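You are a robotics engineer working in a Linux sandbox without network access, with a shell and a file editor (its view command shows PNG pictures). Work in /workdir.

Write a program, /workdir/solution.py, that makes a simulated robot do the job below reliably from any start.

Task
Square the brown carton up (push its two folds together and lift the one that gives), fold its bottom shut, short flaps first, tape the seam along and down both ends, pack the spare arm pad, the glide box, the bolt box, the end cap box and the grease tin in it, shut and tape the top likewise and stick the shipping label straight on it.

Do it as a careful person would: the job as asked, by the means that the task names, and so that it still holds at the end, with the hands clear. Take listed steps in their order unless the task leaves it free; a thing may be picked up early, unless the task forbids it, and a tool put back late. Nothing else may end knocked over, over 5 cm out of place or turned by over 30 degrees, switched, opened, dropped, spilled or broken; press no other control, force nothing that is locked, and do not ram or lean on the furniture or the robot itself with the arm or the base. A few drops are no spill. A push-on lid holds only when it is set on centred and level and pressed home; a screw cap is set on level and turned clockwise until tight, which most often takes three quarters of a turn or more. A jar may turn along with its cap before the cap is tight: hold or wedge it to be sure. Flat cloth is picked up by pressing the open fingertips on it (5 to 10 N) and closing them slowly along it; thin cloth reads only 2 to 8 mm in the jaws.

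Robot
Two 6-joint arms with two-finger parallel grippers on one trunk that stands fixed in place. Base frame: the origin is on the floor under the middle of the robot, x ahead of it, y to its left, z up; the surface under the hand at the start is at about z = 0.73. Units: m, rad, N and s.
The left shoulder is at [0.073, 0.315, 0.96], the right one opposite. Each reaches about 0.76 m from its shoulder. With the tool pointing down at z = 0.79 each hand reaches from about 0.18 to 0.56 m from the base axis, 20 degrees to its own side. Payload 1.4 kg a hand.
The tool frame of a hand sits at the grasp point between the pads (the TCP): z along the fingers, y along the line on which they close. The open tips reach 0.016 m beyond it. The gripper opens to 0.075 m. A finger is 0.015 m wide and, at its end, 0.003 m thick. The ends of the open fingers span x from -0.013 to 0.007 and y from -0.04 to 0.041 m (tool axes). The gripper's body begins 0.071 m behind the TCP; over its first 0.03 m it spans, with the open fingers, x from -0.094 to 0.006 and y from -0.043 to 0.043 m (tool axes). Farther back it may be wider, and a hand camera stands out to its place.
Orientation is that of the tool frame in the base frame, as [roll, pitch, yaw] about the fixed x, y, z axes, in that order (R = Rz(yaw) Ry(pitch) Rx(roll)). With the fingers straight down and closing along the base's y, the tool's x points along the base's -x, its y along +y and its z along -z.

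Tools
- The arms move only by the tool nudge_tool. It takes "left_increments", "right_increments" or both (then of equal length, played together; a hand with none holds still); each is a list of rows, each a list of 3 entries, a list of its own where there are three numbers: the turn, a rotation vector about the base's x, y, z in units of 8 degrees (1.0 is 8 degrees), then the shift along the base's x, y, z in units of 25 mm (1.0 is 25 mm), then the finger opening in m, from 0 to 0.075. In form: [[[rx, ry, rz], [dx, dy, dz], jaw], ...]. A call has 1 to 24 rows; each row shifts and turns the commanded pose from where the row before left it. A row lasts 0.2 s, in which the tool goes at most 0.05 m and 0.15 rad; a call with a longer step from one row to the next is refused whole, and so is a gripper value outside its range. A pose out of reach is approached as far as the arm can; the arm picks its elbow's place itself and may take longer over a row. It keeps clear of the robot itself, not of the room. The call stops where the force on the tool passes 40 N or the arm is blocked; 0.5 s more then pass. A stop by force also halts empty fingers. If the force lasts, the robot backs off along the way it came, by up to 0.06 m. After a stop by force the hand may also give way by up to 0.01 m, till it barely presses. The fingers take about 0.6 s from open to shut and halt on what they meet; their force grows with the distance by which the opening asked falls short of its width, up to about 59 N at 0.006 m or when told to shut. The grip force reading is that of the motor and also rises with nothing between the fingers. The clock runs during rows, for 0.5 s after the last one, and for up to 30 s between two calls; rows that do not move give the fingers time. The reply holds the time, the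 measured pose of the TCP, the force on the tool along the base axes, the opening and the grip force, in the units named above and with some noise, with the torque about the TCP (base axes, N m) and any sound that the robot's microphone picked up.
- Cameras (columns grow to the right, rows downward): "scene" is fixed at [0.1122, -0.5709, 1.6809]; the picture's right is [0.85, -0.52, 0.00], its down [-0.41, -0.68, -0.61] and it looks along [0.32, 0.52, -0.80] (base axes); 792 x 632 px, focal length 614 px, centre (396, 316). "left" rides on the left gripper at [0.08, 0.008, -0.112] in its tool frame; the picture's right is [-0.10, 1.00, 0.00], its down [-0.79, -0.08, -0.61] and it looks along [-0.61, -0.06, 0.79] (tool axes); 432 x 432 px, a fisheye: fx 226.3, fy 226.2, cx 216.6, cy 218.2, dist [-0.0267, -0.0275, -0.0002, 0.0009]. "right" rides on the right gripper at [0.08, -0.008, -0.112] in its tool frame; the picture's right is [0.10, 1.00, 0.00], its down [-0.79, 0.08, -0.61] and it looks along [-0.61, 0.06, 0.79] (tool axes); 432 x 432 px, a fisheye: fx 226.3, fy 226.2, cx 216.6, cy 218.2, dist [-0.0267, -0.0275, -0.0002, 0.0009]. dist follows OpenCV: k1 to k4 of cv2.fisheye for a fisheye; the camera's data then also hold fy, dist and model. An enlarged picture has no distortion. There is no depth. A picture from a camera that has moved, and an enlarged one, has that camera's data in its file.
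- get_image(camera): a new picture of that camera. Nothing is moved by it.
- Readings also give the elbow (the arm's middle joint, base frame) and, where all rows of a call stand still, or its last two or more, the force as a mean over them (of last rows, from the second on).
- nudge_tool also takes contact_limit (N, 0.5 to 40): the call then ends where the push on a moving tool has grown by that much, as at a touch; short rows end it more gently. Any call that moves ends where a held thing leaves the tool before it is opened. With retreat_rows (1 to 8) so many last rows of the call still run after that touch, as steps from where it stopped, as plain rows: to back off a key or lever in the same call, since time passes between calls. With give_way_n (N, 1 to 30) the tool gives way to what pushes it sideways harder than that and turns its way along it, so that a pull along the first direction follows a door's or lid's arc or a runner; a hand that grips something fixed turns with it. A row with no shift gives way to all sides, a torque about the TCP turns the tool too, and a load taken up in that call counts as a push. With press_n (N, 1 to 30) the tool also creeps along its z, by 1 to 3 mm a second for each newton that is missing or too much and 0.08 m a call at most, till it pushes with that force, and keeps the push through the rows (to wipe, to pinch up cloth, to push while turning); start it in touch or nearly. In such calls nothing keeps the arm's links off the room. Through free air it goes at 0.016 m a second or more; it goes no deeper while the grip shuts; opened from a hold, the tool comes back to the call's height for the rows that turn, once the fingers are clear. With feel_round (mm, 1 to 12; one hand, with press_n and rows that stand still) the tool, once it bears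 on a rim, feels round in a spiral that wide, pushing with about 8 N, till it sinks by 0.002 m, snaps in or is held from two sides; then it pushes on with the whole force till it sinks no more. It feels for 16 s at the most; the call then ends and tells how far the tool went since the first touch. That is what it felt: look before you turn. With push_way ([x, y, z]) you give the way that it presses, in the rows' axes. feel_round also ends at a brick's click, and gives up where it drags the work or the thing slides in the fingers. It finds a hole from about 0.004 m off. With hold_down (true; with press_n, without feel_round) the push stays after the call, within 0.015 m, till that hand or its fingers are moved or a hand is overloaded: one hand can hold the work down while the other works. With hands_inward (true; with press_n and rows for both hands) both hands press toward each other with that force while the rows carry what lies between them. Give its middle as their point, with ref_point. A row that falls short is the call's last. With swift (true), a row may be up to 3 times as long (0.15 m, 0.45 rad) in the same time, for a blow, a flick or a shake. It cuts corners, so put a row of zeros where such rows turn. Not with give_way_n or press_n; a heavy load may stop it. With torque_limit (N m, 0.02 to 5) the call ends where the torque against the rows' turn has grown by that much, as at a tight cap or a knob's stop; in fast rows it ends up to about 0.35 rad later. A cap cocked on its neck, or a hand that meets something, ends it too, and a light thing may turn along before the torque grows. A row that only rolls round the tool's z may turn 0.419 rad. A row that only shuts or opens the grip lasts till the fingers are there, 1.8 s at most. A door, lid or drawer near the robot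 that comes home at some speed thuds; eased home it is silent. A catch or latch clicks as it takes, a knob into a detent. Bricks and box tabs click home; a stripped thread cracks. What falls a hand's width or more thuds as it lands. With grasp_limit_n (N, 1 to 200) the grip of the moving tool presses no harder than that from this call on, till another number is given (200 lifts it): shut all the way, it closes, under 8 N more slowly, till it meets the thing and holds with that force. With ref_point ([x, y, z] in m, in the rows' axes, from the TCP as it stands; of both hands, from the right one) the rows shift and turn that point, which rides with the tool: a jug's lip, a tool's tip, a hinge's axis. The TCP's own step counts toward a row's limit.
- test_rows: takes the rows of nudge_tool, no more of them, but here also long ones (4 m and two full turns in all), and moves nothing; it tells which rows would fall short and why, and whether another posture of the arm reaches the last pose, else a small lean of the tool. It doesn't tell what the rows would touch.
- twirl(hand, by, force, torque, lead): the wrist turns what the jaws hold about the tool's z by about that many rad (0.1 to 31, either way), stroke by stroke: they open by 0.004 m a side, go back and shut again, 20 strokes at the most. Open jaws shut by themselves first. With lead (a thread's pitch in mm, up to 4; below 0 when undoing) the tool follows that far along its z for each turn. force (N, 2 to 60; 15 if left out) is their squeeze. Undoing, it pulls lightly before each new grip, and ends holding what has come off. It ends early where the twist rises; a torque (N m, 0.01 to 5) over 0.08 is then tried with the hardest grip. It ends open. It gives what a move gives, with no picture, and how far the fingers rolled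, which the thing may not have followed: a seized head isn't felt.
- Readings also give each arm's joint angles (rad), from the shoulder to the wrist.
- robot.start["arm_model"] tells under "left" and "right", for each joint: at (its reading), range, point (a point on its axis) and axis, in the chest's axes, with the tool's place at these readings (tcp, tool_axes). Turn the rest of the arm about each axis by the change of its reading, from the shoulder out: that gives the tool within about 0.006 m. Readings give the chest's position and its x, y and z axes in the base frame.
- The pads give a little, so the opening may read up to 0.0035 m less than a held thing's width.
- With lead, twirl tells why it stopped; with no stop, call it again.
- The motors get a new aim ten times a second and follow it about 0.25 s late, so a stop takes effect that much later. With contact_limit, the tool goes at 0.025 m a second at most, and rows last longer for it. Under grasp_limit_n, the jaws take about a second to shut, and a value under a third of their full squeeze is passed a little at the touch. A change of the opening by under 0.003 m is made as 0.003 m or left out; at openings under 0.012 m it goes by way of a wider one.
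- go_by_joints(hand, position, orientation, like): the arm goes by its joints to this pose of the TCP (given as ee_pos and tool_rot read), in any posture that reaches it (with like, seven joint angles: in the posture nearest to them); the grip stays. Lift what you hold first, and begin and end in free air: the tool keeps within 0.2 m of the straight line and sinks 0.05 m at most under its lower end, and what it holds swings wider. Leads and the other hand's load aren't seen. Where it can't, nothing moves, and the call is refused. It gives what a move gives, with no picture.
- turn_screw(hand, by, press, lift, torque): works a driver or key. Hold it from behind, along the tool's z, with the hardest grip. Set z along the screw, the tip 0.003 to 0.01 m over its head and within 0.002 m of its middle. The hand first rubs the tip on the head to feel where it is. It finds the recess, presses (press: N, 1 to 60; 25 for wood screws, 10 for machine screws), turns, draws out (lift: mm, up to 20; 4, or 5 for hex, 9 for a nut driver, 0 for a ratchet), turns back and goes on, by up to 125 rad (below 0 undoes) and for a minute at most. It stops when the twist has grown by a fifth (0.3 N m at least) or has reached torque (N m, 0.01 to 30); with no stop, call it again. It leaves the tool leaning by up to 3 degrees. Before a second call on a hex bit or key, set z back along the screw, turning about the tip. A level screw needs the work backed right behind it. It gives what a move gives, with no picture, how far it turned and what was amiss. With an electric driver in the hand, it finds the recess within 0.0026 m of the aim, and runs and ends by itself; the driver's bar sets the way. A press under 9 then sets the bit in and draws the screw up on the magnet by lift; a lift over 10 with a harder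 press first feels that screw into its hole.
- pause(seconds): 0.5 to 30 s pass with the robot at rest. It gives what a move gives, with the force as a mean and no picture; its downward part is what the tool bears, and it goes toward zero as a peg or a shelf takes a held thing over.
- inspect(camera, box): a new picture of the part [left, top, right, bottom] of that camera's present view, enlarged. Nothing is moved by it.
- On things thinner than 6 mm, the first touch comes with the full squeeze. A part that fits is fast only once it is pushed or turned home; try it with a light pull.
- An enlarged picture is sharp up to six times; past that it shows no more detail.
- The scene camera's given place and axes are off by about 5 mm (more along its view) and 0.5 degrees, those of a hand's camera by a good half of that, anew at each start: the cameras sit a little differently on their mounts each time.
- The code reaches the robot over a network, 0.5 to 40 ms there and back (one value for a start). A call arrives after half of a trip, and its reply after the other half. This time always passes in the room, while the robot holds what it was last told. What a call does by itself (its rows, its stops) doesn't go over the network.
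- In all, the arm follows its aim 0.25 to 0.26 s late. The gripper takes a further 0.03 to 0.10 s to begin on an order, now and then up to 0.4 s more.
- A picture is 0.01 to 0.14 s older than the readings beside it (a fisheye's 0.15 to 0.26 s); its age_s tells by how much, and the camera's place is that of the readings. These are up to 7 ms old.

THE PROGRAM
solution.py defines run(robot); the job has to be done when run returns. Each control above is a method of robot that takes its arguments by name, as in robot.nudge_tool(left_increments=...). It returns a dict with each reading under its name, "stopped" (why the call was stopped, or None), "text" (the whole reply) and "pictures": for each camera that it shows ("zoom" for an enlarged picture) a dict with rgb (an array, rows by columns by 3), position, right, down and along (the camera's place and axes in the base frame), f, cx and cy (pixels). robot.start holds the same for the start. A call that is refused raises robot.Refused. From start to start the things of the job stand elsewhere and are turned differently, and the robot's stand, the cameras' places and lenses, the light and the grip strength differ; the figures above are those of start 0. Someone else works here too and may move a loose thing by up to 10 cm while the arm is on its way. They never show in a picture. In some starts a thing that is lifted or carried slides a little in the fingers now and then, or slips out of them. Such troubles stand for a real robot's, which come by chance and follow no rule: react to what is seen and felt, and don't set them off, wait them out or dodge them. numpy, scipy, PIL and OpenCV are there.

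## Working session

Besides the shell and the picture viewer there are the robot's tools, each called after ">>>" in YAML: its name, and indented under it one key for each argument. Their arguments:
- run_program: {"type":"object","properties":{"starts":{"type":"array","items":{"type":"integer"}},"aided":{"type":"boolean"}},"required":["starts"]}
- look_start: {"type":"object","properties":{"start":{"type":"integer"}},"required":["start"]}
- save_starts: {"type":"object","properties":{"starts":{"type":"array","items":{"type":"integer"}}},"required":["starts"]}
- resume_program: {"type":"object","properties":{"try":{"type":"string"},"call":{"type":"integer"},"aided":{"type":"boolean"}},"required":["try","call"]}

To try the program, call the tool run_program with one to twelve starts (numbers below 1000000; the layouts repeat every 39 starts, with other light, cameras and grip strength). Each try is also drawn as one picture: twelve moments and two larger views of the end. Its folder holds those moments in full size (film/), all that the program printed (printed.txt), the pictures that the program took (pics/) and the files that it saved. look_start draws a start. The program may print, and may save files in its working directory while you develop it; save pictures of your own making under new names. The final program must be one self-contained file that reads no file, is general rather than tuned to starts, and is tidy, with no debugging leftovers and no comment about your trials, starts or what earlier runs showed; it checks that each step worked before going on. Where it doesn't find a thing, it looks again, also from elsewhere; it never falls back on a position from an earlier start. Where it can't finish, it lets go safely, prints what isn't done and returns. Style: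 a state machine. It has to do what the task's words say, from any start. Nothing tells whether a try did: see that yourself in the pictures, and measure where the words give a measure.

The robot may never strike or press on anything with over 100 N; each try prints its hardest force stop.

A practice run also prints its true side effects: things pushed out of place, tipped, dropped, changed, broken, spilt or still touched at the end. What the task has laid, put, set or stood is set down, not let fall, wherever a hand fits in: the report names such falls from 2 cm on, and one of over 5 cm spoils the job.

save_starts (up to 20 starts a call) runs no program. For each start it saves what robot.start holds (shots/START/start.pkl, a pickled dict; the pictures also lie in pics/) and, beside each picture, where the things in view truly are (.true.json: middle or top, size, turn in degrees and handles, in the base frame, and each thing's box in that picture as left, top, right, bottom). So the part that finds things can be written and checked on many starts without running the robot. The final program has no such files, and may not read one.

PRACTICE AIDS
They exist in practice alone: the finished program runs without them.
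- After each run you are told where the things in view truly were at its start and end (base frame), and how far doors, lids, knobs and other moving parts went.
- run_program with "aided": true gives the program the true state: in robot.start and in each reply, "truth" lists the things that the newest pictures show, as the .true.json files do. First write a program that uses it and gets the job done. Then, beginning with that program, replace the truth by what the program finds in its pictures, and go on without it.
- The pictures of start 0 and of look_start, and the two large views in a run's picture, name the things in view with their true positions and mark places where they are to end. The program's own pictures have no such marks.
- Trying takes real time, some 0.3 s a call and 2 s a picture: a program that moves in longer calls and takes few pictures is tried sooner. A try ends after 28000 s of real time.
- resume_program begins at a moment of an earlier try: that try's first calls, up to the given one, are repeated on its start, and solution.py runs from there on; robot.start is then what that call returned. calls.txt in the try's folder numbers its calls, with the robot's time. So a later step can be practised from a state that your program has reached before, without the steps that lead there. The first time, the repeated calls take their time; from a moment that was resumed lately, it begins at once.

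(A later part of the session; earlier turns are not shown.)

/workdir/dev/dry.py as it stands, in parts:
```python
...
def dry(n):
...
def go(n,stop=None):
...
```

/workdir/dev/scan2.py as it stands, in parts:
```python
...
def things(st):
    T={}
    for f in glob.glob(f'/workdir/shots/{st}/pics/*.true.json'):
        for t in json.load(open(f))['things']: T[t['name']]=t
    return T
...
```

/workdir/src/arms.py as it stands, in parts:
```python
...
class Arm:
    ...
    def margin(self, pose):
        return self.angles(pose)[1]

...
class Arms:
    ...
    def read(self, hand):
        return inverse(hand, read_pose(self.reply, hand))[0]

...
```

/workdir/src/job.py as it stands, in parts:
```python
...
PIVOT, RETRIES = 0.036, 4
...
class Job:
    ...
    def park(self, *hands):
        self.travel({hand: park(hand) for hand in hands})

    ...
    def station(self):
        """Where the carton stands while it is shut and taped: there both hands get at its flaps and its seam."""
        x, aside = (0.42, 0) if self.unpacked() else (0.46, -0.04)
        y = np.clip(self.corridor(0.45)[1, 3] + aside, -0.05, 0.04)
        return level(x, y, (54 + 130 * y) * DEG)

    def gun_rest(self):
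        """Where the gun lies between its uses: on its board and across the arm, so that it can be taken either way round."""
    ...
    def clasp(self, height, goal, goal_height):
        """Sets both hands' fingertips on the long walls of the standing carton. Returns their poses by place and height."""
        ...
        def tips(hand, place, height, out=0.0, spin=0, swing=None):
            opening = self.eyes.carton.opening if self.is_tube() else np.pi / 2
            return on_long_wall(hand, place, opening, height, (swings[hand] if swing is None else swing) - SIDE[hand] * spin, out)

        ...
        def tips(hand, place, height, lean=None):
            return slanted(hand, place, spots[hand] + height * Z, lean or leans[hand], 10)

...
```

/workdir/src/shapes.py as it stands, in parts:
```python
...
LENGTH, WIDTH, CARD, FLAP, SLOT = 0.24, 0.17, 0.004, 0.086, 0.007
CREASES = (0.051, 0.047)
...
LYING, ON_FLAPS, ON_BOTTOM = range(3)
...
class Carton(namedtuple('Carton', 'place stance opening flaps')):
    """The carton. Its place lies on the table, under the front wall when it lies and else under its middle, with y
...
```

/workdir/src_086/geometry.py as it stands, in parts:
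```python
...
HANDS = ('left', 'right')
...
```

View /workdir/view/m.png

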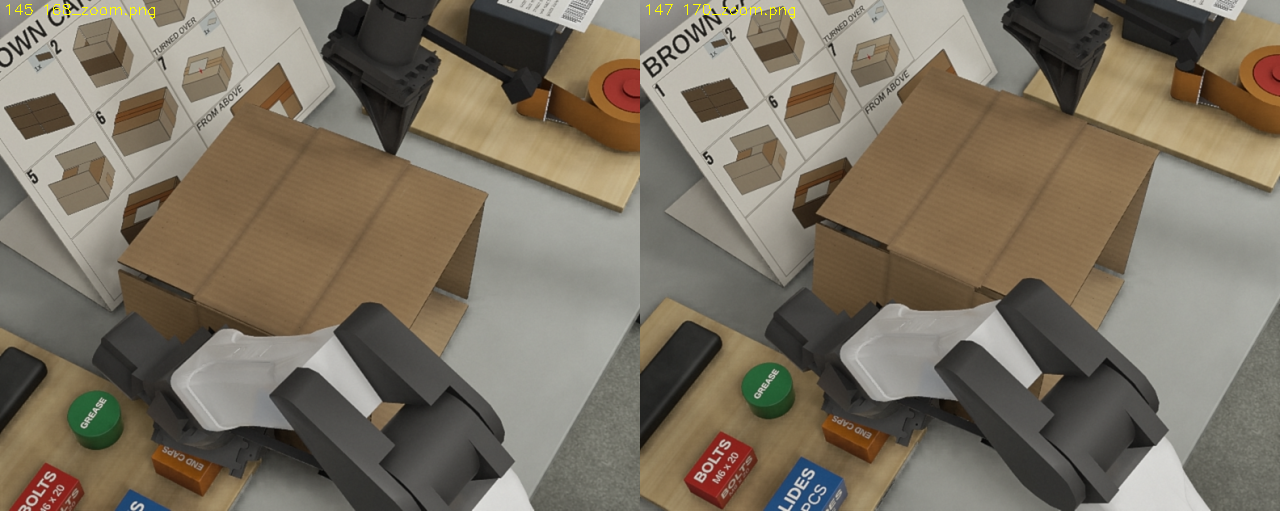

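```bash
cd /workdir; cat dev/dd dev/df; cat dev/dry.py | cut -c1-200
```

```text
#!/bin/bash
export OMP_NUM_THREADS=1 OPENBLAS_NUM_THREADS=1; cd /workdir
echo ${@:-0 1 2 3 4 5 6 7 8 9 10 11 12 13 14 15 16 17 18 19} | tr ' ' '\n' | xargs -P2 -I{} sh -c 'python3 dev/dry.py {} > /tmp/dry_{}.txt 2>&1'
for n in ${@:-0 1 2 3 4 5 6 7 8 9 10 11 12 13 14 15 16 17 18 19}; do grep -v calls /tmp/dry_$n.txt | uniq; done
#!/bin/bash
for n in ${@:-0 1 2 3 4 5 6 7 8 9 10 11 12 13 14 15 16 17 18 19}; do grep -v calls /tmp/dry_$n.txt; done | sed -E 's/;? ?around r -0.002@[0-9]+ packing//; s/;? ?way [lr] -?0.00[0-3]@[0-9]+//g; s/;? ?trunk [lr] 0.0[2-9][0-9]@[0-9]+//g; s/;? ?mast r 0.00[2-9]@[0-9]+//;s/;? ?reach l -?0.0[0-3][0-9]@[0-9]+ \+3//' | awk 'NF>2' | uniq | cut -c1-170
"""dry run of job states on a saved layout with a perfect fake robot and perfect eyes; reports reach margins and clearances"""
exec(open('/workdir/dev/layouts.py').read().split("if __name__")[0])
class Ideal:
    class Refused(Exception): pass
    def __init__(s,n): s.start=start_of(n); s.calls=0; s.rows=0; s.width=0.003
    def reply(s):
        r={'stopped':None,'text':''}
        for h in HANDS:
            a=s.arms[h]; T=forward(h,a.angles(a.goal)[0])[0]
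            r[h+'_ee_pos']=T[:3,3]; r[h+'_tool_rot']=Rotation.from_matrix(T[:3,:3]).as_euler('xyz'); r[h+'_opening']=max(a.jaw,s.width); r['heard']='rip'; r[h+'_joint angles']=0
        return r
    def nudge_tool(s,**k): s.calls+=1; s.rows+=len(next(iter(k.values()))); return s.reply()
    def pause(s,**k): return s.reply()
    go_by_joints=pause
def fine(jaw):
    zs=np.linspace(0.016,-0.07,12); far=np.interp(-zs,-FINGER[:,0],FINGER[:,1]); th=np.interp(-zs,-FINGER[:,0],FINGER[:,2])
    return np.array([(x,sd*(jaw/2+k*t),z,0) for z,f,t in zip(zs,far,th) for x in np.linspace(f,0.006,4) for sd in(-1,1) for k in(0,1)])
LEAFLETS=pickle.load(open('/workdir/dev/leaflets.pkl','rb')); LEAFLETS.update({0:level(.669,.03,3*DEG),7:level(.661,-.024,8*DEG),10:level(.745,-.155,13*DEG),13:level(.718,-.153,-6*DEG),16:level(.722,-
def dry(n):
    C,P,th=layout(n); r=Ideal(n); j=Job(r); r.arms=j.arms; j.eyes.things=dict(P); j.eyes.carton=C
    j.eyes.look=lambda *c:[]; j.eyes.overlook=lambda *a:[]; j.eyes.first_look=j.eyes.find_small_things=j.eyes.find_leaflet=lambda *v:0; j.eyes.leaflet=placed(LEAFLETS[n],LEAFLET); j.eyes.adjust=lambda
    def find(views,guesses=None,*a,**k):
        if guesses: j.eyes.carton=guesses[{'squeeze':1,'square_up':2,'fold_long':1}.get(j.state,0)]
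        return j.eyes.carton
    j.eyes.tape_on_top=lambda v:False; j.eyes.find_carton=find; j.eyes.find_held=j.eyes.sight_fingertips=lambda *a:1; j.eyes.find_flaps=lambda v,f:j.eyes.carton.flaps[f]/DEG
    def findthing(name,views,*a,**k): r.width=HANDLING.get(name,[[0.003]])[0][0]; return j.eyes.things[name]
    j.eyes.find=findthing
    board=j.look_at_board; j.look_at_board=lambda g: board(blend(j.eyes.things['order board'],g,1/0.8))
    for k in('order board','packing board','gun','feeder','label'):
        if k in P: j.eyes.things[k]=slid(P[k],(0,0,-np.pi*np.round(heading(P[k])/np.pi)))
    play=j.arms.play; j.worst={}; j.tag=''
    def watch(paths,jaws=None,*a,**k):
        A=j.arms; n=max(map(len,paths.values())); line=sys._getframe(1)
        while 'job.py' not in line.f_code.co_filename or line.f_code.co_name in('travel','park','go_to_carton'): line=line.f_back
        around=j.eyes.parts('carton',*[x.held.name for x in A.arm.values() if x.held],*j.ignore,*{'take':[line.f_locals.get('name')],'hover':[line.f_locals.get('name')],'put':[line.f_locals.get('name'
        for i in range(n):
            T={h:paths[h][min(i,len(paths[h])-1)] if h in paths else A[h].goal for h in HANDS}; q={h:A[h].angles(T[h]) for h in HANDS}
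            jw={h:np.atleast_1d((jaws or {}).get(h,A[h].jaw)) for h in HANDS}; jw={h:v[min(i,len(v)-1)] for h,v in jw.items()}
            B={h:A[h].balls(q[h][0],jw[h]) for h in HANDS}; w={}; pts={}
            for h in HANDS:
                w['reach '+h[0]]=q[h][1]; pts[h]=np.vstack([B[h][UPPER_BALLS:ARM_BALLS+len(PALM)],moved(T[h],fine(jw[h])),B[h][ARM_BALLS+len(PALM)+2*len(FINGER_BALLS):]]); w['around '+h[0]]=clearance(
                w['table '+h[0]]=clearance(B[h][UPPER_BALLS:ARM_BALLS+len(PALM)],FIXED[2:3]); w['self '+h[0]]=ball_gap(B[h][:UPPER_BALLS],B[h][ARM_BALLS:])
            if j.state=='pack' and not A['left'].held and line.f_code.co_name in('take','hover'): w['carton l']=clearance(pts['left'],j.eyes.carton.parts())-0.01
            if sys._getframe(1).f_code.co_name=='follow' and i>1 and j.state not in('survey',):
                for h in paths: w['way '+h[0]]=clearance(B[h][UPPER_BALLS:],j.eyes.carton.parts())-0.006
            w['arms']=ball_gap(B['left'],B['right'])
            for key,v in w.items():
                if v<j.worst.get(key,(9,))[0]:
                    why=''; h={'l':'left','r':'right'}.get(key[-1])
                    if 'reach' in key: d=np.r_[q[h][0]-JOINT_LOW,JOINT_HIGH-q[h][0]]; why=' %s%d'%('-+'[d.argmin()//6],d.argmin()%6) if d.min()<v+1e-6 else ' far'
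                    if 'around' in key and v<0.004: b=pts[h]; near=min((k for k in j.eyes.things if any(p.pose is not None and np.allclose(p.pose,placed(j.eyes.things[k],SHAPES[k])[0].pose) for p in a
                    j.worst[key]=(v,line.f_lineno,why)
        return play(paths,jaws,*a,**k)
    j.arms.play=watch; j.ignore=()
    return j
def report(j,n,state):
    bad={k:v for k,v in j.worst.items() if v[0]<(0.04 if 'reach' in k else 0.03 if 'trunk' in k else 0.004)}; j.worst={}
    if bad: print(n,state,'; '.join('%s %.3f@%d%s'%(k,*v) for k,v in bad.items()))
def go(n,stop=None):
    j=dry(n); st='survey'
    while st and st!=stop:
        j.state=st
        try: nxt=getattr(j,st)()
        except Trouble as t:
            import traceback; print(n,st,'TROUBLE',t,[f.lineno for f in traceback.extract_tb(t.__traceback__) if 'job.py' in f.filename]); return j
        report(j,n,st); st=nxt
        if j.state=='centre' and os.environ.get('V'): print(n,'tube',j.eyes.carton.place[:2,3])
        if j.state=='fetch_board' and os.environ.get('V'): print(n,'fetch_board',j.eyes.carton.place[:2,3],j.eyes.things['order board'][:2,3])
    return j
if __name__=='__main__' and len(sys.argv)>1:
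    for n in sys.argv[1:]: j=go(int(n)); print(n,'calls',j.arms.robot.calls,'rows',j.arms.robot.rows)
```

```bash
cd /workdir; sed -i "s/j.eyes.find_flaps=lambda v,f:j.eyes.carton.flaps\[f\]\/DEG/j.eyes.find_long_flap=lambda i,v:j.eyes.carton.flaps[i]/" dev/dry.py; dev/dd 3 7 | grep -v "around r -0.002" | cut -c1-200; tail -n1 /tmp/dry_3.txt /tmp/dry_7.txt; python3 dev/build.py
```

```text
3 square_up way r -0.002@435
3 stand_up reach l 0.012@489 +3
3 fold_long way l 0.003@576; way r 0.003@576
3 turn_over reach l -0.272@698 far
3 fold_long way l 0.003@576; way r 0.003@576
3 draw_label around r -0.000@825 label
3 lay_label around l -0.000@869 label; around r 0.003@869 label; arms -0.022@865
7 survey trunk l 0.029@319; around r 0.003@319 gun; trunk r 0.029@319
7 square_up way r -0.002@435
7 stand_up reach l -0.035@489 +3; trunk l 0.020@479; trunk r 0.018@481
7 fold_long way l 0.003@576; way r 0.003@576
7 tape trunk r 0.023@158
7 turn_over reach l -0.876@698 far; trunk r 0.030@279
7 fold_long way l 0.003@576; way r 0.003@576
7 tape trunk r 0.023@171
7 turn_carton trunk r 0.030@279
7 draw_label around r -0.000@825 label
7 lay_label around l -0.000@869 label; around r 0.003@869 label; arms -0.022@865
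==> /tmp/dry_3.txt <==
3 calls 469 rows 2902

==> /tmp/dry_7.txt <==
7 calls 453 rows 2795
```

```bash
cd /workdir; sed -n 690,704p src/job.py | cut -c1-150; cat src/body.py | sed -n '/^def inverse/,/^def arm_balls/p'; cat > /tmp/t.py <<'EOF'
import sys; sys.argv=['x']
__name__='x'
exec(open('/workdir/dev/dry.py').read())
for n in (0,3,7,12,13,16,18,19):
    j=go(n,'survey'); j.eyes.carton=Carton(j.station(),ON_FLAPS,np.pi/2,np.full(4,np.pi/2)); j.done.add('fold the bottom shut'); j.state='turn_over'
    for k in ('gun',): j.eyes.things[k]=j.gun_rest()
    j.park(*HANDS)
    goal=j.station(); tips=j.clasp(CREASES[0]+FLAP-PIVOT,goal,0.178)
    print(n,'y %.3f'%goal[1,3],' '.join(h[0]+' '+' '.join('%d:%.2f'%(s,j.arms[h].margin(tips(h,goal,0.178,0,s))) for s in (0,5,15,25,30)) for h in HANDS), '| low',' '.join('%.2f'%j.arms[h].margin(tips(h,goal,0.087,0,15)) for h in HANDS))
EOF
python3 /tmp/t.py
```

```text
        arms.move({h: [tips(h, place, grip + 0.024), tips(h, goal, grip + 0.044, 0, 10)] for h in HANDS}, 0.012)
        arms.move({h: tips(h, goal, high, 0, 15) for h in HANDS}, 0.008)
        for twist in (10, 10, 15, 0):
            arms.wait(8)
            if eyes.lean(LID + PIVOT, self.carton_views(*HANDS)) < 33 * DEG or not twist:
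                break
            # Fingertips that twist against each other don't hold the carton back by their friction.
            for by in (twist, 0, 0):
                arms.move({h: tips(h, goal, high, 0, 15 + SIDE[h] * by) for h in HANDS}, pushes=self.inward(10))
        if np.linalg.norm(arms.tip('left') - arms.tip('right')) < WIDTH - 0.015:
            raise Trouble('the carton slipped out of the hands')
        say('up')  # dev
        peek('up')  # dev
        arms.move({h: tips(h, goal, 0.12, 0, 15) for h in HANDS}, 0.012)
        arms.move({h: tips(h, goal, LID + PIVOT - 0.003, 0, 15) for h in HANDS}, 0.008)Traceback (most recent call last):
  File "/tmp/t.py", line 7, in <module>
    j.park(*HANDS)
    ~~~~~~^^^^^^^^
  File "/workdir/src/job.py", line 64, in park
    self.travel({hand: park(hand) for hand in hands})
    ~~~~~~~~~~~^^^^^^^^^^^^^^^^^^^^^^^^^^^^^^^^^^^^^^
  File "/workdir/src/job.py", line 58, in travel
    if not self.arms.travel(goals, obstacles, jaws):
           ~~~~~~~~~~~~~~~~^^^^^^^^^^^^^^^^^^^^^^^^
  File "/workdir/src/arms.py", line 311, in travel
    self.follow(ways, jaws)
    ~~~~~~~~~~~^^^^^^^^^^^^
  File "/workdir/src/arms.py", line 319, in follow
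    self.play({hand: [self[hand].goal] * 2 + way for hand, way in ways.items()},
    ~~~~~~~~~^^^^^^^^^^^^^^^^^^^^^^^^^^^^^^^^^^^^^^^^^^^^^^^^^^^^^^^^^^^^^^^^^^^
              {hand: [min(jaws[hand], self[hand].jaw)] * (1 + len(way)) + [jaws[hand]] for hand, way in ways.items()})
              ^^^^^^^^^^^^^^^^^^^^^^^^^^^^^^^^^^^^^^^^^^^^^^^^^^^^^^^^^^^^^^^^^^^^^^^^^^^^^^^^^^^^^^^^^^^^^^^^^^^^^^^^
  File "<string>", line 34, in watch
AttributeError: 'NoneType' object has no attribute 'f_code'
```

```bash
cd /workdir; sed -i 's/^    j.park(\*HANDS)/    j.arms.play=Arms.play.__get__(j.arms); j.park(*HANDS)/' /tmp/t.py; python3 /tmp/t.py; cat src/body.py | sed -n '1,57p' | grep -n -A22 "def inverse" | cut -c1-170
```

```text
0 y 0.005 l 0:0.58 5:0.62 15:0.44 25:0.12 30:-0.18 r 0:0.56 5:0.60 15:0.67 25:0.54 30:0.48 | low 0.70 0.67
3 y -0.010 l 0:0.58 5:0.62 15:0.40 25:0.00 30:-0.27 r 0:0.58 5:0.63 15:0.67 25:0.54 30:0.48 | low 0.69 0.67
7 y -0.050 l 0:0.58 5:0.58 15:0.06 25:-0.56 30:-0.88 r 0:0.66 5:0.71 15:0.67 25:0.54 30:0.48 | low 0.42 0.67
12 y -0.050 l 0:0.58 5:0.58 15:0.06 25:-0.56 30:-0.88 r 0:0.66 5:0.71 15:0.67 25:0.54 30:0.48 | low 0.42 0.67
13 y -0.050 l 0:0.58 5:0.58 15:0.06 25:-0.56 30:-0.88 r 0:0.66 5:0.71 15:0.67 25:0.54 30:0.48 | low 0.42 0.67
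16 y -0.050 l 0:0.58 5:0.58 15:0.06 25:-0.56 30:-0.88 r 0:0.66 5:0.71 15:0.67 25:0.54 30:0.48 | low 0.42 0.67
18 y -0.050 l 0:0.58 5:0.58 15:0.06 25:-0.56 30:-0.88 r 0:0.66 5:0.71 15:0.67 25:0.54 30:0.48 | low 0.42 0.67
19 y 0.040 l 0:0.58 5:0.62 15:0.51 25:0.24 30:0.08 r 0:0.50 5:0.55 15:0.65 25:0.54 30:0.48 | low 0.70 0.65
```

```bash
cd /workdir; sed -i 's/tips(h, goal, high, 0, 15 + SIDE\[h\] \* by)/tips(h, goal, high, 0, 15 - SIDE[h] * by)/' src/job.py; dev/dd 7 | grep -E "turn_over|TROUBLE"; python3 dev/build.py; grep -c . solution.py
```

```text
7 turn_over trunk r 0.030@279
2061
```

>>> run_program:
  starts: [81,82,83,85,86,88,89,90]
  aided: true

```text
start 81: the program ran to its end; ended at 1122 s after 811 calls; force stops 1, the hardest at 40 N; side effects: none; picture: runs/092_start81/film.png
truly, at the start (base frame, m): brown carton middle [0.49, 0.075, 0.732], turned -90.0 degrees; spare arm pad middle [0.655, 0.335, 0.754], turned -90.0 degrees; brown carton inside top [0.445, 0.075, 0.818], turned -90.0 degrees; glide box middle [0.445, 0.375, 0.761], turned -90.0 degrees; bolt box middle [0.54, 0.38, 0.757], turned -90.0 degrees; end cap box middle [0.445, 0.28, 0.759], turned 0.0 degrees; grease tin middle [0.55, 0.285, 0.757], turned -90.0 degrees; shipping label middle [0.585, -0.465, 0.817], turned -90.0 degrees; brown carton back bottom flap middle [0.396, -0.095, 0.742], turned to 0.0 degrees (shut 90.0, open 0.0); brown carton front bottom flap middle [0.396, 0.075, 0.732], turned to 0.0 degrees (shut 90.0, open 0.0); brown carton back wall middle [0.49, -0.095, 0.742], turned to 178.0 degrees (shut 90.0, open 0.0); brown carton left bottom flap middle [0.4, 0.11, 0.739], turned to 0.0 degrees (shut 90.0, open 0.0);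 brown carton left wall middle [0.49, 0.11, 0.739], turned to 2.0 degrees (shut 90.0, open 0.0); brown carton back top flap middle [0.584, -0.095, 0.742], turned to 0.0 degrees (shut 90.0, open 0.0); teal work t-shirt middle [0.527, 0.672, 0.774], its own corners (two of the hem, then the upper outer ends) [[0.433, 0.664, 0.734], [0.538, 0.692, 0.732], [0.447, 0.544, 0.742], [0.458, 0.732, 0.731]], the middle of its top edge [0.638, 0.64, 0.734], 12% lying open; brown carton front top flap middle [0.584, 0.075, 0.732], turned to 0.0 degrees (shut 90.0, open 0.0)
truly, at the end (base frame, m): brown carton middle [0.489, -0.095, 0.782], turned -175.0 degrees; shipping label middle [0.486, -0.052, 0.835], turned -87.0 degrees; order board middle [0.547, 0.338, 0.736], turned -92.0 degrees; packing board middle [0.57, -0.395, 0.736], turned -90.0 degrees; label feeder middle [0.611, -0.465, 0.779], turned -90.0 degrees; red tape gun middle [0.565, -0.307, 0.771], turned -2.0 degrees; teal work t-shirt middle [0.527, 0.672, 0.774], its own corners (two of the hem, then the upper outer ends) [[0.433, 0.664, 0.734], [0.538, 0.692, 0.732], [0.447, 0.544, 0.742], [0.458, 0.732, 0.731]], the middle of its top edge [0.638, 0.64, 0.734], 12% lying open; brown carton front top flap middle [0.486, -0.052, 0.833], turned to 90.3 degrees (shut 90.0, open 0.0); brown carton back wall middle [0.472, 0.078, 0.782], turned to 91.4 degrees (shut 90.0, open 0.0); brown carton right top flap middle [0.402, -0.014, 0.827], turned to 93.0 degrees (shut 90.0, open 0.0)
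truly, parts that move: brown carton back bottom flap turns from 90 (shut) to 0 (open) degrees: 0 at the start, -1.5 to 90.3 on the way, 90 at the end; brown carton front bottom flap turns from 90 (shut) to 0 (open) degrees: 0 at the start, -1.2 to 90.4 on the way, 90 at the end; brown carton back wall turns from 90 (shut) to 0 (open) degrees: 178 at the start, 45 to 178 on the way, 91.4 at the end; brown carton left bottom flap turns from 90 (shut) to 0 (open) degrees: 0 at the start, -0.1 to 154.6 on the way, 89.7 at the end; brown carton left wall turns from 90 (shut) to 0 (open) degrees: 2 at the start, 2 to 135 on the way, 88.6 at the end; brown carton back top flap turns from 90 (shut) to 0 (open) degrees: 0 at the start, -1.7 to 90.4 on the way, 90.3 at the end; brown carton front top flap turns from 90 (shut) to 0 (open) degrees: 0 at the start, -1.7 to 90.4 on the way, 90.3 at the end; brown carton right bottom flap turns from 90 (shut) to 0 (open) degrees: -0 at the start, -0.7 to 145.3 on the way, 89.7 at the end
squeeze: stopped in row 3 (right hand): the force on the tool passed its limit at 40 N (the readings are from after the stop); the commanded pose is now the measured one
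The job is done.

start 82: the program ran to its end; ended at 406 s after 305 calls; force stops 0; side effects: none; picture: runs/092_start82/film.png
truly, at the start (base frame, m): brown carton middle [0.451, 0.027, 0.732], turned -106.0 degrees; spare arm pad middle [0.591, 0.296, 0.754], turned -94.0 degrees; brown carton inside top [0.408, 0.04, 0.818], turned -106.0 degrees; glide box middle [0.384, 0.35, 0.761], turned -94.0 degrees; bolt box middle [0.479, 0.349, 0.757], turned -94.0 degrees; end cap box middle [0.377, 0.256, 0.759], turned -4.0 degrees; grease tin middle [0.483, 0.253, 0.757], turned -94.0 degrees; shipping label middle [0.543, -0.512, 0.817], turned -85.0 degrees; brown carton back bottom flap middle [0.314, -0.11, 0.742], turned to 0.0 degrees (shut 90.0, open 0.0); brown carton right bottom flap middle [0.308, -0.145, 0.735], turned to -0.0 degrees (shut 90.0, open 0.0); brown carton front bottom flap middle [0.361, 0.053, 0.732], turned to 0.0 degrees (shut 90.0, open 0.0); brown carton left bottom flap middle [0.375, 0.086, 0.739], turned to 0.0 degrees (shut 90.0, open 0.0); brown carton back wall middle [0.404, -0.136, 0.742], turned to 178.0 degrees (shut 90.0, open 0.0); teal work t-shirt middle [0.477, 0.622, 0.774], its own corners (two of the hem, then the upper outer ends) [[0.383, 0.614, 0.734], [0.488, 0.642, 0.732], [0.397, 0.494, 0.742], [0.408, 0.682, 0.731]], the middle of its top edge [0.588, 0.59, 0.734], 12% lying open; brown carton left wall middle [0.461, 0.061, 0.739], turned to 2.0 degrees (shut 90.0, open 0.0); brown carton back top flap middle [0.494, -0.162, 0.742], turned to 0.0 degrees (shut 90.0, open 0.0)
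truly, at the end (base frame, m): brown carton middle [0.547, 0.054, 0.732], turned -92.0 degrees; spare arm pad middle [0.591, 0.296, 0.754], turned -94.0 degrees; brown carton inside top [0.503, 0.056, 0.818], turned -92.0 degrees; glide box middle [0.384, 0.35, 0.761], turned -94.0 degrees; bolt box middle [0.479, 0.349, 0.757], turned -94.0 degrees; end cap box middle [0.377, 0.256, 0.759], turned -4.0 degrees; grease tin middle [0.483, 0.253, 0.757], turned -94.0 degrees; shipping label middle [0.543, -0.512, 0.817], turned -85.0 degrees; red tape gun middle [0.384, -0.479, 0.771], turned 38.0 degrees; packing board middle [0.522, -0.444, 0.736], turned -85.0 degrees; order board middle [0.496, 0.302, 0.736], turned -94.0 degrees; label feeder middle [0.569, -0.51, 0.779], turned -85.0 degrees; teal work t-shirt middle [0.477, 0.622, 0.774], its own corners (two of the hem, then the upper outer ends) [[0.383, 0.614, 0.734], [0.488, 0.642, 0.732], [0.397, 0.494, 0.742], [0.408, 0.682, 0.731]], the middle of its top edge [0.588, 0.59, 0.734], 12% lying open; brown carton right bottom flap middle [0.452, -0.148, 0.735], turned to -0.0 degrees (shut 90.0, open 0.0); brown carton back bottom flap middle [0.449, -0.113, 0.741], turned to 0.2 degrees (shut 90.0, open 0.0); brown carton left bottom flap middle [0.458, 0.092, 0.739], turned to 0.1 degrees (shut 90.0, open 0.0)
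truly, parts that move: brown carton back bottom flap turns from 90 (shut) to 0 (open) degrees: 0 at the start, 0 to 0.2 on the way, 0.2 at the end; brown carton right bottom flap turns from 90 (shut) to 0 (open) degrees: -0 at the start, -0 to -0 on the way, -0 at the end; brown carton front bottom flap turns from 90 (shut) to 0 (open) degrees: 0 at the start, 0 to 0 on the way, 0 at the end; brown carton left bottom flap turns from 90 (shut) to 0 (open) degrees: 0 at the start, 0 to 0.1 on the way, 0.1 at the end; brown carton back wall turns from 90 (shut) to 0 (open) degrees: 178 at the start, 178 to 178 on the way, 178 at the end; brown carton left wall turns from 90 (shut) to 0 (open) degrees: 2 at the start, 2 to 2 on the way, 2 at the end; brown carton back top flap turns from 90 (shut) to 0 (open) degrees: 0 at the start, 0 to 0.2 on the way, 0.2 at the end; brown carton right wall turns from 90 (shut) to 0 (open) degrees: 2 at the start, 2 to 2 on the way, 2 at the end
survey: can't see the glide box
survey: can't see the glide box
squeeze: a fingertip slipped off its fold
squeeze: a fingertip slipped off its fold
squeeze: a fingertip slipped off its fold
squeeze: a fingertip slipped off its fold
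squeeze: a fingertip slipped off its fold
Not done: square the carton up, fold the bottom shut, tape the bottom, pack the spare arm pad, pack the glide box, pack the bolt box, pack the end cap box, pack the grease tin, put the order board back, fold the top shut, tape the top, put the tape gun back, stick the label on.

start 83: the program ran to its end; ended at 1175 s after 826 calls; force stops 0; side effects: none; picture: runs/092_start83/film.png
truly, at the start (base frame, m): brown carton middle [0.44, 0.025, 0.732], turned -90.0 degrees; spare arm pad middle [0.52, 0.318, 0.754], turned 90.0 degrees; brown carton inside top [0.395, 0.025, 0.818], turned -90.0 degrees; glide box middle [0.73, 0.278, 0.761], turned 90.0 degrees; bolt box middle [0.635, 0.273, 0.757], turned 90.0 degrees; end cap box middle [0.73, 0.373, 0.759], turned -180.0 degrees; grease tin middle [0.625, 0.368, 0.757], turned 90.0 degrees; shipping label middle [0.535, -0.515, 0.817], turned -90.0 degrees; brown carton left bottom flap middle [0.35, 0.06, 0.739], turned to 0.0 degrees (shut 90.0, open 0.0); red tape gun middle [0.513, -0.36, 0.771], turned 0.0 degrees; packing board middle [0.52, -0.445, 0.736], turned -90.0 degrees; brown carton left wall middle [0.44, 0.06, 0.739], turned to 2.0 degrees (shut 90.0, open 0.0); brown carton front bottom flap middle [0.346, 0.025, 0.732], turned to 0.0 degrees (shut 90.0, open 0.0); brown carton right bottom flap middle [0.35, -0.18, 0.735], turned to -0.0 degrees (shut 90.0, open 0.0); label feeder middle [0.561, -0.515, 0.779], turned -90.0 degrees; brown carton back bottom flap middle [0.346, -0.145, 0.742], turned to 0.0 degrees (shut 90.0, open 0.0)
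truly, at the end (base frame, m): brown carton middle [0.487, -0.127, 0.782], turned -177.0 degrees; shipping label middle [0.483, -0.084, 0.835], turned -87.0 degrees; red tape gun middle [0.514, -0.36, 0.771], turned 1.0 degrees; packing board middle [0.52, -0.445, 0.736], turned -90.0 degrees; label feeder middle [0.561, -0.515, 0.779], turned -90.0 degrees; teal work t-shirt middle [0.477, 0.623, 0.774], its own corners (two of the hem, then the upper outer ends) [[0.383, 0.614, 0.734], [0.487, 0.642, 0.732], [0.396, 0.494, 0.742], [0.408, 0.682, 0.731]], the middle of its top edge [0.587, 0.59, 0.734], 12% lying open; order board middle [0.611, 0.32, 0.736], turned 91.0 degrees; brown carton front top flap middle [0.484, -0.084, 0.833], turned to 90.3 degrees (shut 90.0, open 0.0); brown carton right top flap middle [0.402, -0.043, 0.826], turned to 94.2 degrees (shut 90.0, open 0.0); brown carton right wall middle [0.359, -0.046, 0.782], turned to 88.6 degrees (shut 90.0, open 0.0)
truly, parts that move: brown carton left bottom flap turns from 90 (shut) to 0 (open) degrees: 0 at the start, -2.1 to 148.1 on the way, 89.7 at the end; brown carton left wall turns from 90 (shut) to 0 (open) degrees: 2 at the start, 2 to 122.6 on the way, 88.6 at the end; brown carton front bottom flap turns from 90 (shut) to 0 (open) degrees: 0 at the start, -1.8 to 90.3 on the way, 90 at the end; brown carton right bottom flap turns from 90 (shut) to 0 (open) degrees: -0 at the start, -0 to 151.2 on the way, 89.7 at the end; brown carton back bottom flap turns from 90 (shut) to 0 (open) degrees: 0 at the start, -1.5 to 90.3 on the way, 90 at the end; brown carton back wall turns from 90 (shut) to 0 (open) degrees: 178 at the start, 45 to 178 on the way, 91.4 at the end; brown carton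 back top flap turns from 90 (shut) to 0 (open) degrees: 0 at the start, -1 to 90.4 on the way, 90.3 at the end; brown carton left top flap turns from 90 (shut) to 0 (open) degrees: 0 at the start, 0 to 141.2 on the way, 90.5 at the end
square_up: the carton has been moved
The job is done.

start 85: the program ran to its end; ended at 1152 s after 815 calls; force stops 0; side effects: none; picture: runs/092_start85/film.png
truly, at the start (base frame, m): brown carton middle [0.376, -0.002, 0.732], turned -65.0 degrees; spare arm pad middle [0.51, 0.264, 0.754], turned -94.0 degrees; brown carton inside top [0.335, -0.021, 0.818], turned -65.0 degrees; glide box middle [0.303, 0.317, 0.761], turned -94.0 degrees; bolt box middle [0.398, 0.316, 0.757], turned -94.0 degrees; end cap box middle [0.297, 0.222, 0.759], turned -4.0 degrees; grease tin middle [0.402, 0.22, 0.757], turned -94.0 degrees; shipping label middle [0.425, -0.549, 0.817], turned -89.0 degrees; red tape gun middle [0.4, -0.394, 0.771], turned 1.0 degrees; order board middle [0.415, 0.27, 0.736], turned -94.0 degrees; packing board middle [0.408, -0.479, 0.736], turned -89.0 degrees; label feeder middle [0.451, -0.548, 0.779], turned -89.0 degrees; brown carton left top flap middle [0.442, 0.069, 0.739], turned to 0.0 degrees (shut 90.0, open 0.0); brown carton left wall middle [0.361, 0.03, 0.739], turned to 2.0 degrees (shut 90.0, open 0.0); brown carton back bottom flap middle [0.363, -0.195, 0.742], turned to 0.0 degrees (shut 90.0, open 0.0); brown carton left bottom flap middle [0.279, -0.008, 0.739], turned to 0.0 degrees (shut 90.0, open 0.0)
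truly, at the end (base frame, m): brown carton middle [0.488, -0.142, 0.782], turned -176.0 degrees; shipping label middle [0.48, -0.102, 0.835], turned -87.0 degrees; red tape gun middle [0.403, -0.393, 0.771], turned 1.0 degrees; teal work t-shirt middle [0.377, 0.572, 0.774], its own corners (two of the hem, then the upper outer ends) [[0.283, 0.564, 0.734], [0.388, 0.592, 0.732], [0.297, 0.444, 0.742], [0.308, 0.632, 0.731]], the middle of its top edge [0.488, 0.54, 0.734], 12% lying open; packing board middle [0.408, -0.479, 0.736], turned -89.0 degrees; label feeder middle [0.451, -0.548, 0.779], turned -89.0 degrees; order board middle [0.415, 0.27, 0.736], turned -94.0 degrees; brown carton front top flap middle [0.484, -0.099, 0.833], turned to 90.3 degrees (shut 90.0, open 0.0); brown carton right top flap middle [0.401, -0.06, 0.826], turned to 93.6 degrees (shut 90.0, open 0.0); brown carton right wall middle [0.358, -0.065, 0.782], turned to 88.6 degrees (shut 90.0, open 0.0)
truly, parts that move: brown carton left top flap turns from 90 (shut) to 0 (open) degrees: 0 at the start, 0 to 141.1 on the way, 90.3 at the end; brown carton left wall turns from 90 (shut) to 0 (open) degrees: 2 at the start, 2 to 97 on the way, 88.6 at the end; brown carton back bottom flap turns from 90 (shut) to 0 (open) degrees: 0 at the start, -2.7 to 90.4 on the way, 90 at the end; brown carton left bottom flap turns from 90 (shut) to 0 (open) degrees: 0 at the start, -0.5 to 153.8 on the way, 89.7 at the end; brown carton back wall turns from 90 (shut) to 0 (open) degrees: 178 at the start, 45 to 178 on the way, 91.4 at the end; brown carton back top flap turns from 90 (shut) to 0 (open) degrees: 0 at the start, -1.3 to 90.4 on the way, 90.3 at the end; brown carton front top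 flap turns from 90 (shut) to 0 (open) degrees: 0 at the start, -1.5 to 90.4 on the way, 90.3 at the end; brown carton front bottom flap turns from 90 (shut) to 0 (open) degrees: 0 at the start, -1.8 to 90.4 on the way, 90 at the end
tape: stopped in row 5 (right hand): the held thing left the tool; the commanded pose is now the measured one
The job is done.

start 86: the program ran to its end; ended at 1153 s after 821 calls; force stops 0; side effects: none; picture: runs/092_start86/film.png
truly, at the start (base frame, m): brown carton middle [0.475, 0.018, 0.732], turned -93.0 degrees; spare arm pad middle [0.643, 0.29, 0.754], turned -86.0 degrees; brown carton inside top [0.43, 0.021, 0.818], turned -93.0 degrees; glide box middle [0.43, 0.313, 0.761], turned -86.0 degrees; bolt box middle [0.525, 0.326, 0.757], turned -86.0 degrees; end cap box middle [0.438, 0.219, 0.759], turned 4.0 degrees; grease tin middle [0.542, 0.232, 0.757], turned -86.0 degrees; shipping label middle [0.552, -0.511, 0.817], turned -99.0 degrees; brown carton back bottom flap middle [0.371, -0.146, 0.742], turned to 0.0 degrees (shut 90.0, open 0.0); brown carton front bottom flap middle [0.381, 0.024, 0.732], turned to 0.0 degrees (shut 90.0, open 0.0); brown carton back wall middle [0.465, -0.151, 0.742], turned to 178.0 degrees (shut 90.0, open 0.0); brown carton left bottom flap middle [0.387, 0.058, 0.739], turned to 0.0 degrees (shut 90.0, open 0.0); brown carton left wall middle [0.477, 0.053, 0.739], turned to 2.0 degrees (shut 90.0, open 0.0); teal work t-shirt middle [0.527, 0.623, 0.774], its own corners (two of the hem, then the upper outer ends) [[0.433, 0.614, 0.734], [0.537, 0.642, 0.732], [0.446, 0.494, 0.742], [0.458, 0.682, 0.731]], the middle of its top edge [0.637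, 0.59, 0.734], 12% lying open; brown carton back top flap middle [0.559, -0.157, 0.742], turned to 0.0 degrees (shut 90.0, open 0.0); brown carton front top flap middle [0.569, 0.013, 0.732], turned to 0.0 degrees (shut 90.0, open 0.0)
truly, at the end (base frame, m): brown carton middle [0.496, -0.141, 0.782], turned -175.0 degrees; shipping label middle [0.491, -0.096, 0.835], turned -86.0 degrees; packing board middle [0.548, -0.439, 0.736], turned -99.0 degrees; label feeder middle [0.578, -0.515, 0.779], turned -99.0 degrees; red tape gun middle [0.558, -0.351, 0.771], turned -9.0 degrees; teal work t-shirt middle [0.527, 0.623, 0.774], its own corners (two of the hem, then the upper outer ends) [[0.433, 0.614, 0.734], [0.537, 0.642, 0.732], [0.446, 0.494, 0.742], [0.458, 0.682, 0.731]], the middle of its top edge [0.637, 0.59, 0.734], 12% lying open; order board middle [0.549, 0.28, 0.736], turned -87.0 degrees; brown carton front top flap middle [0.492, -0.098, 0.833], turned to 90.3 degrees (shut 90.0, open 0.0); brown carton right top flap middle [0.408, -0.061, 0.828], turned to 91.9 degrees (shut 90.0, open 0.0); brown carton right wall middle [0.365, -0.066, 0.782], turned to 88.6 degrees (shut 90.0, open 0.0)
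truly, parts that move: brown carton back bottom flap turns from 90 (shut) to 0 (open) degrees: 0 at the start, -2.3 to 90.3 on the way, 90 at the end; brown carton front bottom flap turns from 90 (shut) to 0 (open) degrees: 0 at the start, -1.7 to 90.4 on the way, 90 at the end; brown carton back wall turns from 90 (shut) to 0 (open) degrees: 178 at the start, 45 to 178 on the way, 91.4 at the end; brown carton left bottom flap turns from 90 (shut) to 0 (open) degrees: 0 at the start, -0.9 to 154.3 on the way, 89.7 at the end; brown carton left wall turns from 90 (shut) to 0 (open) degrees: 2 at the start, 2 to 135 on the way, 88.6 at the end; brown carton back top flap turns from 90 (shut) to 0 (open) degrees: 0 at the start, -2.2 to 90.4 on the way, 90.3 at the end; brown carton front top flap turns from 90 (shut) to 0 (open) degrees: 0 at the start, -1.5 to 90.3 on the way, 90.3 at the end; brown carton right bottom flap turns from 90 (shut) to 0 (open) degrees: -0 at the start, -0.1 to 149.1 on the way, 89.7 at the end
pack: the jaws don't get round the spare arm pad
The job is done.

start 88: the program ran to its end; ended at 1132 s after 806 calls; force stops 0; side effects: none; picture: runs/092_start88/film.png
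truly, at the start (base frame, m): brown carton middle [0.416, -0.033, 0.732], turned -83.0 degrees; spare arm pad middle [0.599, 0.223, 0.754], turned -105.0 degrees; brown carton inside top [0.372, -0.038, 0.818], turned -83.0 degrees; glide box middle [0.406, 0.316, 0.761], turned -105.0 degrees; bolt box middle [0.499, 0.296, 0.757], turned -105.0 degrees; end cap box middle [0.382, 0.224, 0.759], turned -15.0 degrees; grease tin middle [0.485, 0.202, 0.757], turned -105.0 degrees; shipping label middle [0.515, -0.559, 0.817], turned -92.0 degrees; brown carton front bottom flap middle [0.323, -0.044, 0.732], turned to 0.0 degrees (shut 90.0, open 0.0); brown carton left bottom flap middle [0.323, -0.009, 0.739], turned to 0.0 degrees (shut 90.0, open 0.0); brown carton back bottom flap middle [0.345, -0.213, 0.742], turned to 0.0 degrees (shut 90.0, open 0.0); teal work t-shirt middle [0.477, 0.572, 0.774], its own corners (two of the hem, then the upper outer ends) [[0.383, 0.564, 0.734], [0.488, 0.592, 0.732], [0.397, 0.444, 0.742], [0.408, 0.632, 0.731]], the middle of its top edge [0.588, 0.54, 0.734], 12% lying open; brown carton left wall middle [0.412, 0.002, 0.739], turned to 2.0 degrees (shut 90.0, open 0.0); brown carton back wall middle [0.438, -0.201, 0.742], turned to 178.0 degrees (shut 90.0, open 0.0); brown carton front top flap middle [0.51, -0.021, 0.732], turned to 0.0 degrees (shut 90.0, open 0.0); brown carton left top flap middle [0.501, 0.014, 0.739], turned to 0.0 degrees (shut 90.0, open 0.0)
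truly, at the end (base frame, m): brown carton middle [0.492, -0.143, 0.782], turned -174.0 degrees; shipping label middle [0.488, -0.098, 0.835], turned -85.0 degrees; red tape gun middle [0.501, -0.4, 0.771], turned -2.0 degrees; teal work t-shirt middle [0.477, 0.572, 0.774], its own corners (two of the hem, then the upper outer ends) [[0.383, 0.564, 0.734], [0.488, 0.592, 0.732], [0.397, 0.444, 0.742], [0.408, 0.632, 0.731]], the middle of its top edge [0.588, 0.54, 0.734], 12% lying open; packing board middle [0.503, -0.489, 0.736], turned -92.0 degrees; label feeder middle [0.541, -0.561, 0.779], turned -92.0 degrees; order board middle [0.51, 0.246, 0.736], turned -105.0 degrees; brown carton front top flap middle [0.488, -0.1, 0.833], turned to 90.3 degrees (shut 90.0, open 0.0); brown carton right top flap middle [0.403, -0.063, 0.827], turned to 93.0 degrees (shut 90.0, open 0.0); brown carton right wall middle [0.36, -0.069, 0.782], turned to 88.6 degrees (shut 90.0, open 0.0)
truly, parts that move: brown carton front bottom flap turns from 90 (shut) to 0 (open) degrees: 0 at the start, -2.4 to 90.4 on the way, 90 at the end; brown carton left bottom flap turns from 90 (shut) to 0 (open) degrees: 0 at the start, -0.2 to 152.3 on the way, 89.7 at the end; brown carton back bottom flap turns from 90 (shut) to 0 (open) degrees: 0 at the start, -2.5 to 90.3 on the way, 90 at the end; brown carton left wall turns from 90 (shut) to 0 (open) degrees: 2 at the start, 2 to 110.9 on the way, 88.6 at the end; brown carton back wall turns from 90 (shut) to 0 (open) degrees: 178 at the start, 45 to 178 on the way, 91.4 at the end; brown carton front top flap turns from 90 (shut) to 0 (open) degrees: 0 at the start, -1.6 to 90.4 on the way, 90.3 at the end; brown carton left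 top flap turns from 90 (shut) to 0 (open) degrees: 0 at the start, 0 to 141.1 on the way, 90.1 at the end; brown carton back top flap turns from 90 (shut) to 0 (open) degrees: 0 at the start, -2.7 to 90.4 on the way, 90.3 at the end
The job is done.

start 89: the program ran to its end; ended at 1067 s after 773 calls; force stops 0; side effects: none; picture: runs/092_start89/film.png
truly, at the start (base frame, m): brown carton middle [0.432, -0.024, 0.732], turned -73.0 degrees; spare arm pad middle [0.564, 0.236, 0.754], turned -94.0 degrees; brown carton inside top [0.389, -0.037, 0.818], turned -73.0 degrees; glide box middle [0.357, 0.289, 0.761], turned -94.0 degrees; bolt box middle [0.453, 0.288, 0.757], turned -94.0 degrees; end cap box middle [0.351, 0.194, 0.759], turned -4.0 degrees; grease tin middle [0.457, 0.193, 0.757], turned -94.0 degrees; shipping label middle [0.533, -0.55, 0.817], turned -87.0 degrees; brown carton front bottom flap middle [0.342, -0.051, 0.732], turned to 0.0 degrees (shut 90.0, open 0.0); brown carton left bottom flap middle [0.336, -0.016, 0.739], turned to 0.0 degrees (shut 90.0, open 0.0); brown carton back bottom flap middle [0.391, -0.214, 0.742], turned to 0.0 degrees (shut 90.0, open 0.0); brown carton left wall middle [0.422, 0.01, 0.739], turned to 2.0 degrees (shut 90.0, open 0.0); order board middle [0.47, 0.242, 0.736], turned -94.0 degrees; brown carton right bottom flap middle [0.405, -0.246, 0.735], turned to -0.0 degrees (shut 90.0, open 0.0); brown carton back wall middle [0.481, -0.186, 0.742], turned to 178.0 degrees (shut 90.0, open 0.0); brown carton right wall middle [0.491, -0.22, 0.735], turned to 2.0 degrees (shut 90.0, open 0.0)
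truly, at the end (base frame, m): brown carton middle [0.482, -0.15, 0.782], turned -177.0 degrees; shipping label middle [0.475, -0.113, 0.835], turned -89.0 degrees; red tape gun middle [0.502, -0.395, 0.771], turned 3.0 degrees; teal work t-shirt middle [0.477, 0.572, 0.774], its own corners (two of the hem, then the upper outer ends) [[0.383, 0.564, 0.734], [0.488, 0.592, 0.732], [0.397, 0.444, 0.742], [0.408, 0.632, 0.731]], the middle of its top edge [0.588, 0.54, 0.734], 12% lying open; packing board middle [0.513, -0.481, 0.736], turned -86.0 degrees; label feeder middle [0.559, -0.549, 0.779], turned -87.0 degrees; order board middle [0.47, 0.242, 0.736], turned -94.0 degrees; brown carton front top flap middle [0.48, -0.107, 0.833], turned to 90.3 degrees (shut 90.0, open 0.0); brown carton right top flap middle [0.397, -0.067, 0.826], turned to 93.8 degrees (shut 90.0, open 0.0); brown carton right wall middle [0.354, -0.07, 0.782], turned to 88.8 degrees (shut 90.0, open 0.0); brown carton front bottom flap middle [0.48, -0.107, 0.732], turned to 90.0 degrees (shut 90.0, open 0.0)
truly, parts that move: brown carton front bottom flap turns from 90 (shut) to 0 (open) degrees: 0 at the start, -3.3 to 90.4 on the way, 90 at the end; brown carton left bottom flap turns from 90 (shut) to 0 (open) degrees: 0 at the start, -0.6 to 151 on the way, 89.7 at the end; brown carton back bottom flap turns from 90 (shut) to 0 (open) degrees: 0 at the start, -2.8 to 90.4 on the way, 90 at the end; brown carton left wall turns from 90 (shut) to 0 (open) degrees: 2 at the start, 2 to 135 on the way, 88.8 at the end; brown carton right bottom flap turns from 90 (shut) to 0 (open) degrees: -0 at the start, -1.1 to 144.3 on the way, 89.7 at the end; brown carton back wall turns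 from 90 (shut) to 0 (open) degrees: 178 at the start, 45 to 178 on the way, 91.2 at the end; brown carton right wall turns from 90 (shut) to 0 (open) degrees: 2 at the start, 2 to 135 on the way, 88.8 at the end; brown carton left top flap turns from 90 (shut) to 0 (open) degrees: 0 at the start, 0 to 141.2 on the way, 90.6 at the end
The job is done.

start 90: the program ran to its end; ended at 1070 s after 772 calls; force stops 0; side effects: none; picture: runs/092_start90/film.png
truly, at the start (base frame, m): brown carton middle [0.377, -0.034, 0.732], turned -86.0 degrees; spare arm pad middle [0.523, 0.229, 0.754], turned -98.0 degrees; brown carton inside top [0.333, -0.038, 0.818], turned -86.0 degrees; glide box middle [0.321, 0.297, 0.761], turned -98.0 degrees; bolt box middle [0.416, 0.289, 0.757], turned -98.0 degrees; end cap box middle [0.308, 0.203, 0.759], turned -8.0 degrees; grease tin middle [0.413, 0.194, 0.757], turned -98.0 degrees; shipping label middle [0.487, -0.537, 0.817], turned -84.0 degrees; brown carton back bottom flap middle [0.296, -0.211, 0.742], turned to 0.0 degrees (shut 90.0, open 0.0); order board middle [0.429, 0.242, 0.736], turned -98.0 degrees; brown carton front bottom flap middle [0.283, -0.041, 0.732], turned to 0.0 degrees (shut 90.0, open 0.0); brown carton back wall middle [0.39, -0.204, 0.742], turned to 178.0 degrees (shut 90.0, open 0.0); brown carton left bottom flap middle [0.285, -0.006, 0.739], turned to 0.0 degrees (shut 90.0, open 0.0); brown carton right bottom flap middle [0.303, -0.245, 0.735], turned to -0.0 degrees (shut 90.0, open 0.0); brown carton left wall middle [0.374, 0.001, 0.739], turned to 2.0 degrees (shut 90.0, open 0.0); brown carton right wall middle [0.392, -0.239, 0.735], turned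 to 2.0 degrees (shut 90.0, open 0.0)
truly, at the end (base frame, m): brown carton middle [0.491, -0.146, 0.782], turned -174.0 degrees; shipping label middle [0.484, -0.111, 0.835], turned -85.0 degrees; red tape gun middle [0.449, -0.385, 0.771], turned 7.0 degrees; teal work t-shirt middle [0.427, 0.572, 0.774], its own corners (two of the hem, then the upper outer ends) [[0.333, 0.564, 0.734], [0.438, 0.592, 0.732], [0.347, 0.444, 0.742], [0.358, 0.632, 0.731]], the middle of its top edge [0.538, 0.54, 0.734], 12% lying open; packing board middle [0.465, -0.469, 0.736], turned -84.0 degrees; label feeder middle [0.513, -0.534, 0.779], turned -83.0 degrees; order board middle [0.429, 0.242, 0.736], turned -98.0 degrees; brown carton front top flap middle [0.486, -0.103, 0.833], turned to 90.3 degrees (shut 90.0, open 0.0); brown carton right top flap middle [0.402, -0.068, 0.826], turned to 94.1 degrees (shut 90.0, open 0.0); brown carton right wall middle [0.359, -0.073, 0.782], turned to 88.8 degrees (shut 90.0, open 0.0)
truly, parts that move: brown carton back bottom flap turns from 90 (shut) to 0 (open) degrees: 0 at the start, -1.5 to 90.4 on the way, 90 at the end; brown carton front bottom flap turns from 90 (shut) to 0 (open) degrees: 0 at the start, -1.3 to 90.4 on the way, 90 at the end; brown carton back wall turns from 90 (shut) to 0 (open) degrees: 178 at the start, 45 to 178 on the way, 91.2 at the end; brown carton left bottom flap turns from 90 (shut) to 0 (open) degrees: 0 at the start, -1.9 to 152.3 on the way, 89.7 at the end; brown carton right bottom flap turns from 90 (shut) to 0 (open) degrees: -0 at the start, -0.3 to 145.4 on the way, 89.7 at the end; brown carton left wall turns from 90 (shut) to 0 (open) degrees: 2 at the start, 2 to 135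 on the way, 88.8 at the end; brown carton right wall turns from 90 (shut) to 0 (open) degrees: 2 at the start, 2 to 135 on the way, 88.8 at the end; brown carton left top flap turns from 90 (shut) to 0 (open) degrees: 0 at the start, 0 to 141.1 on the way, 90.7 at the end
The job is done.
```

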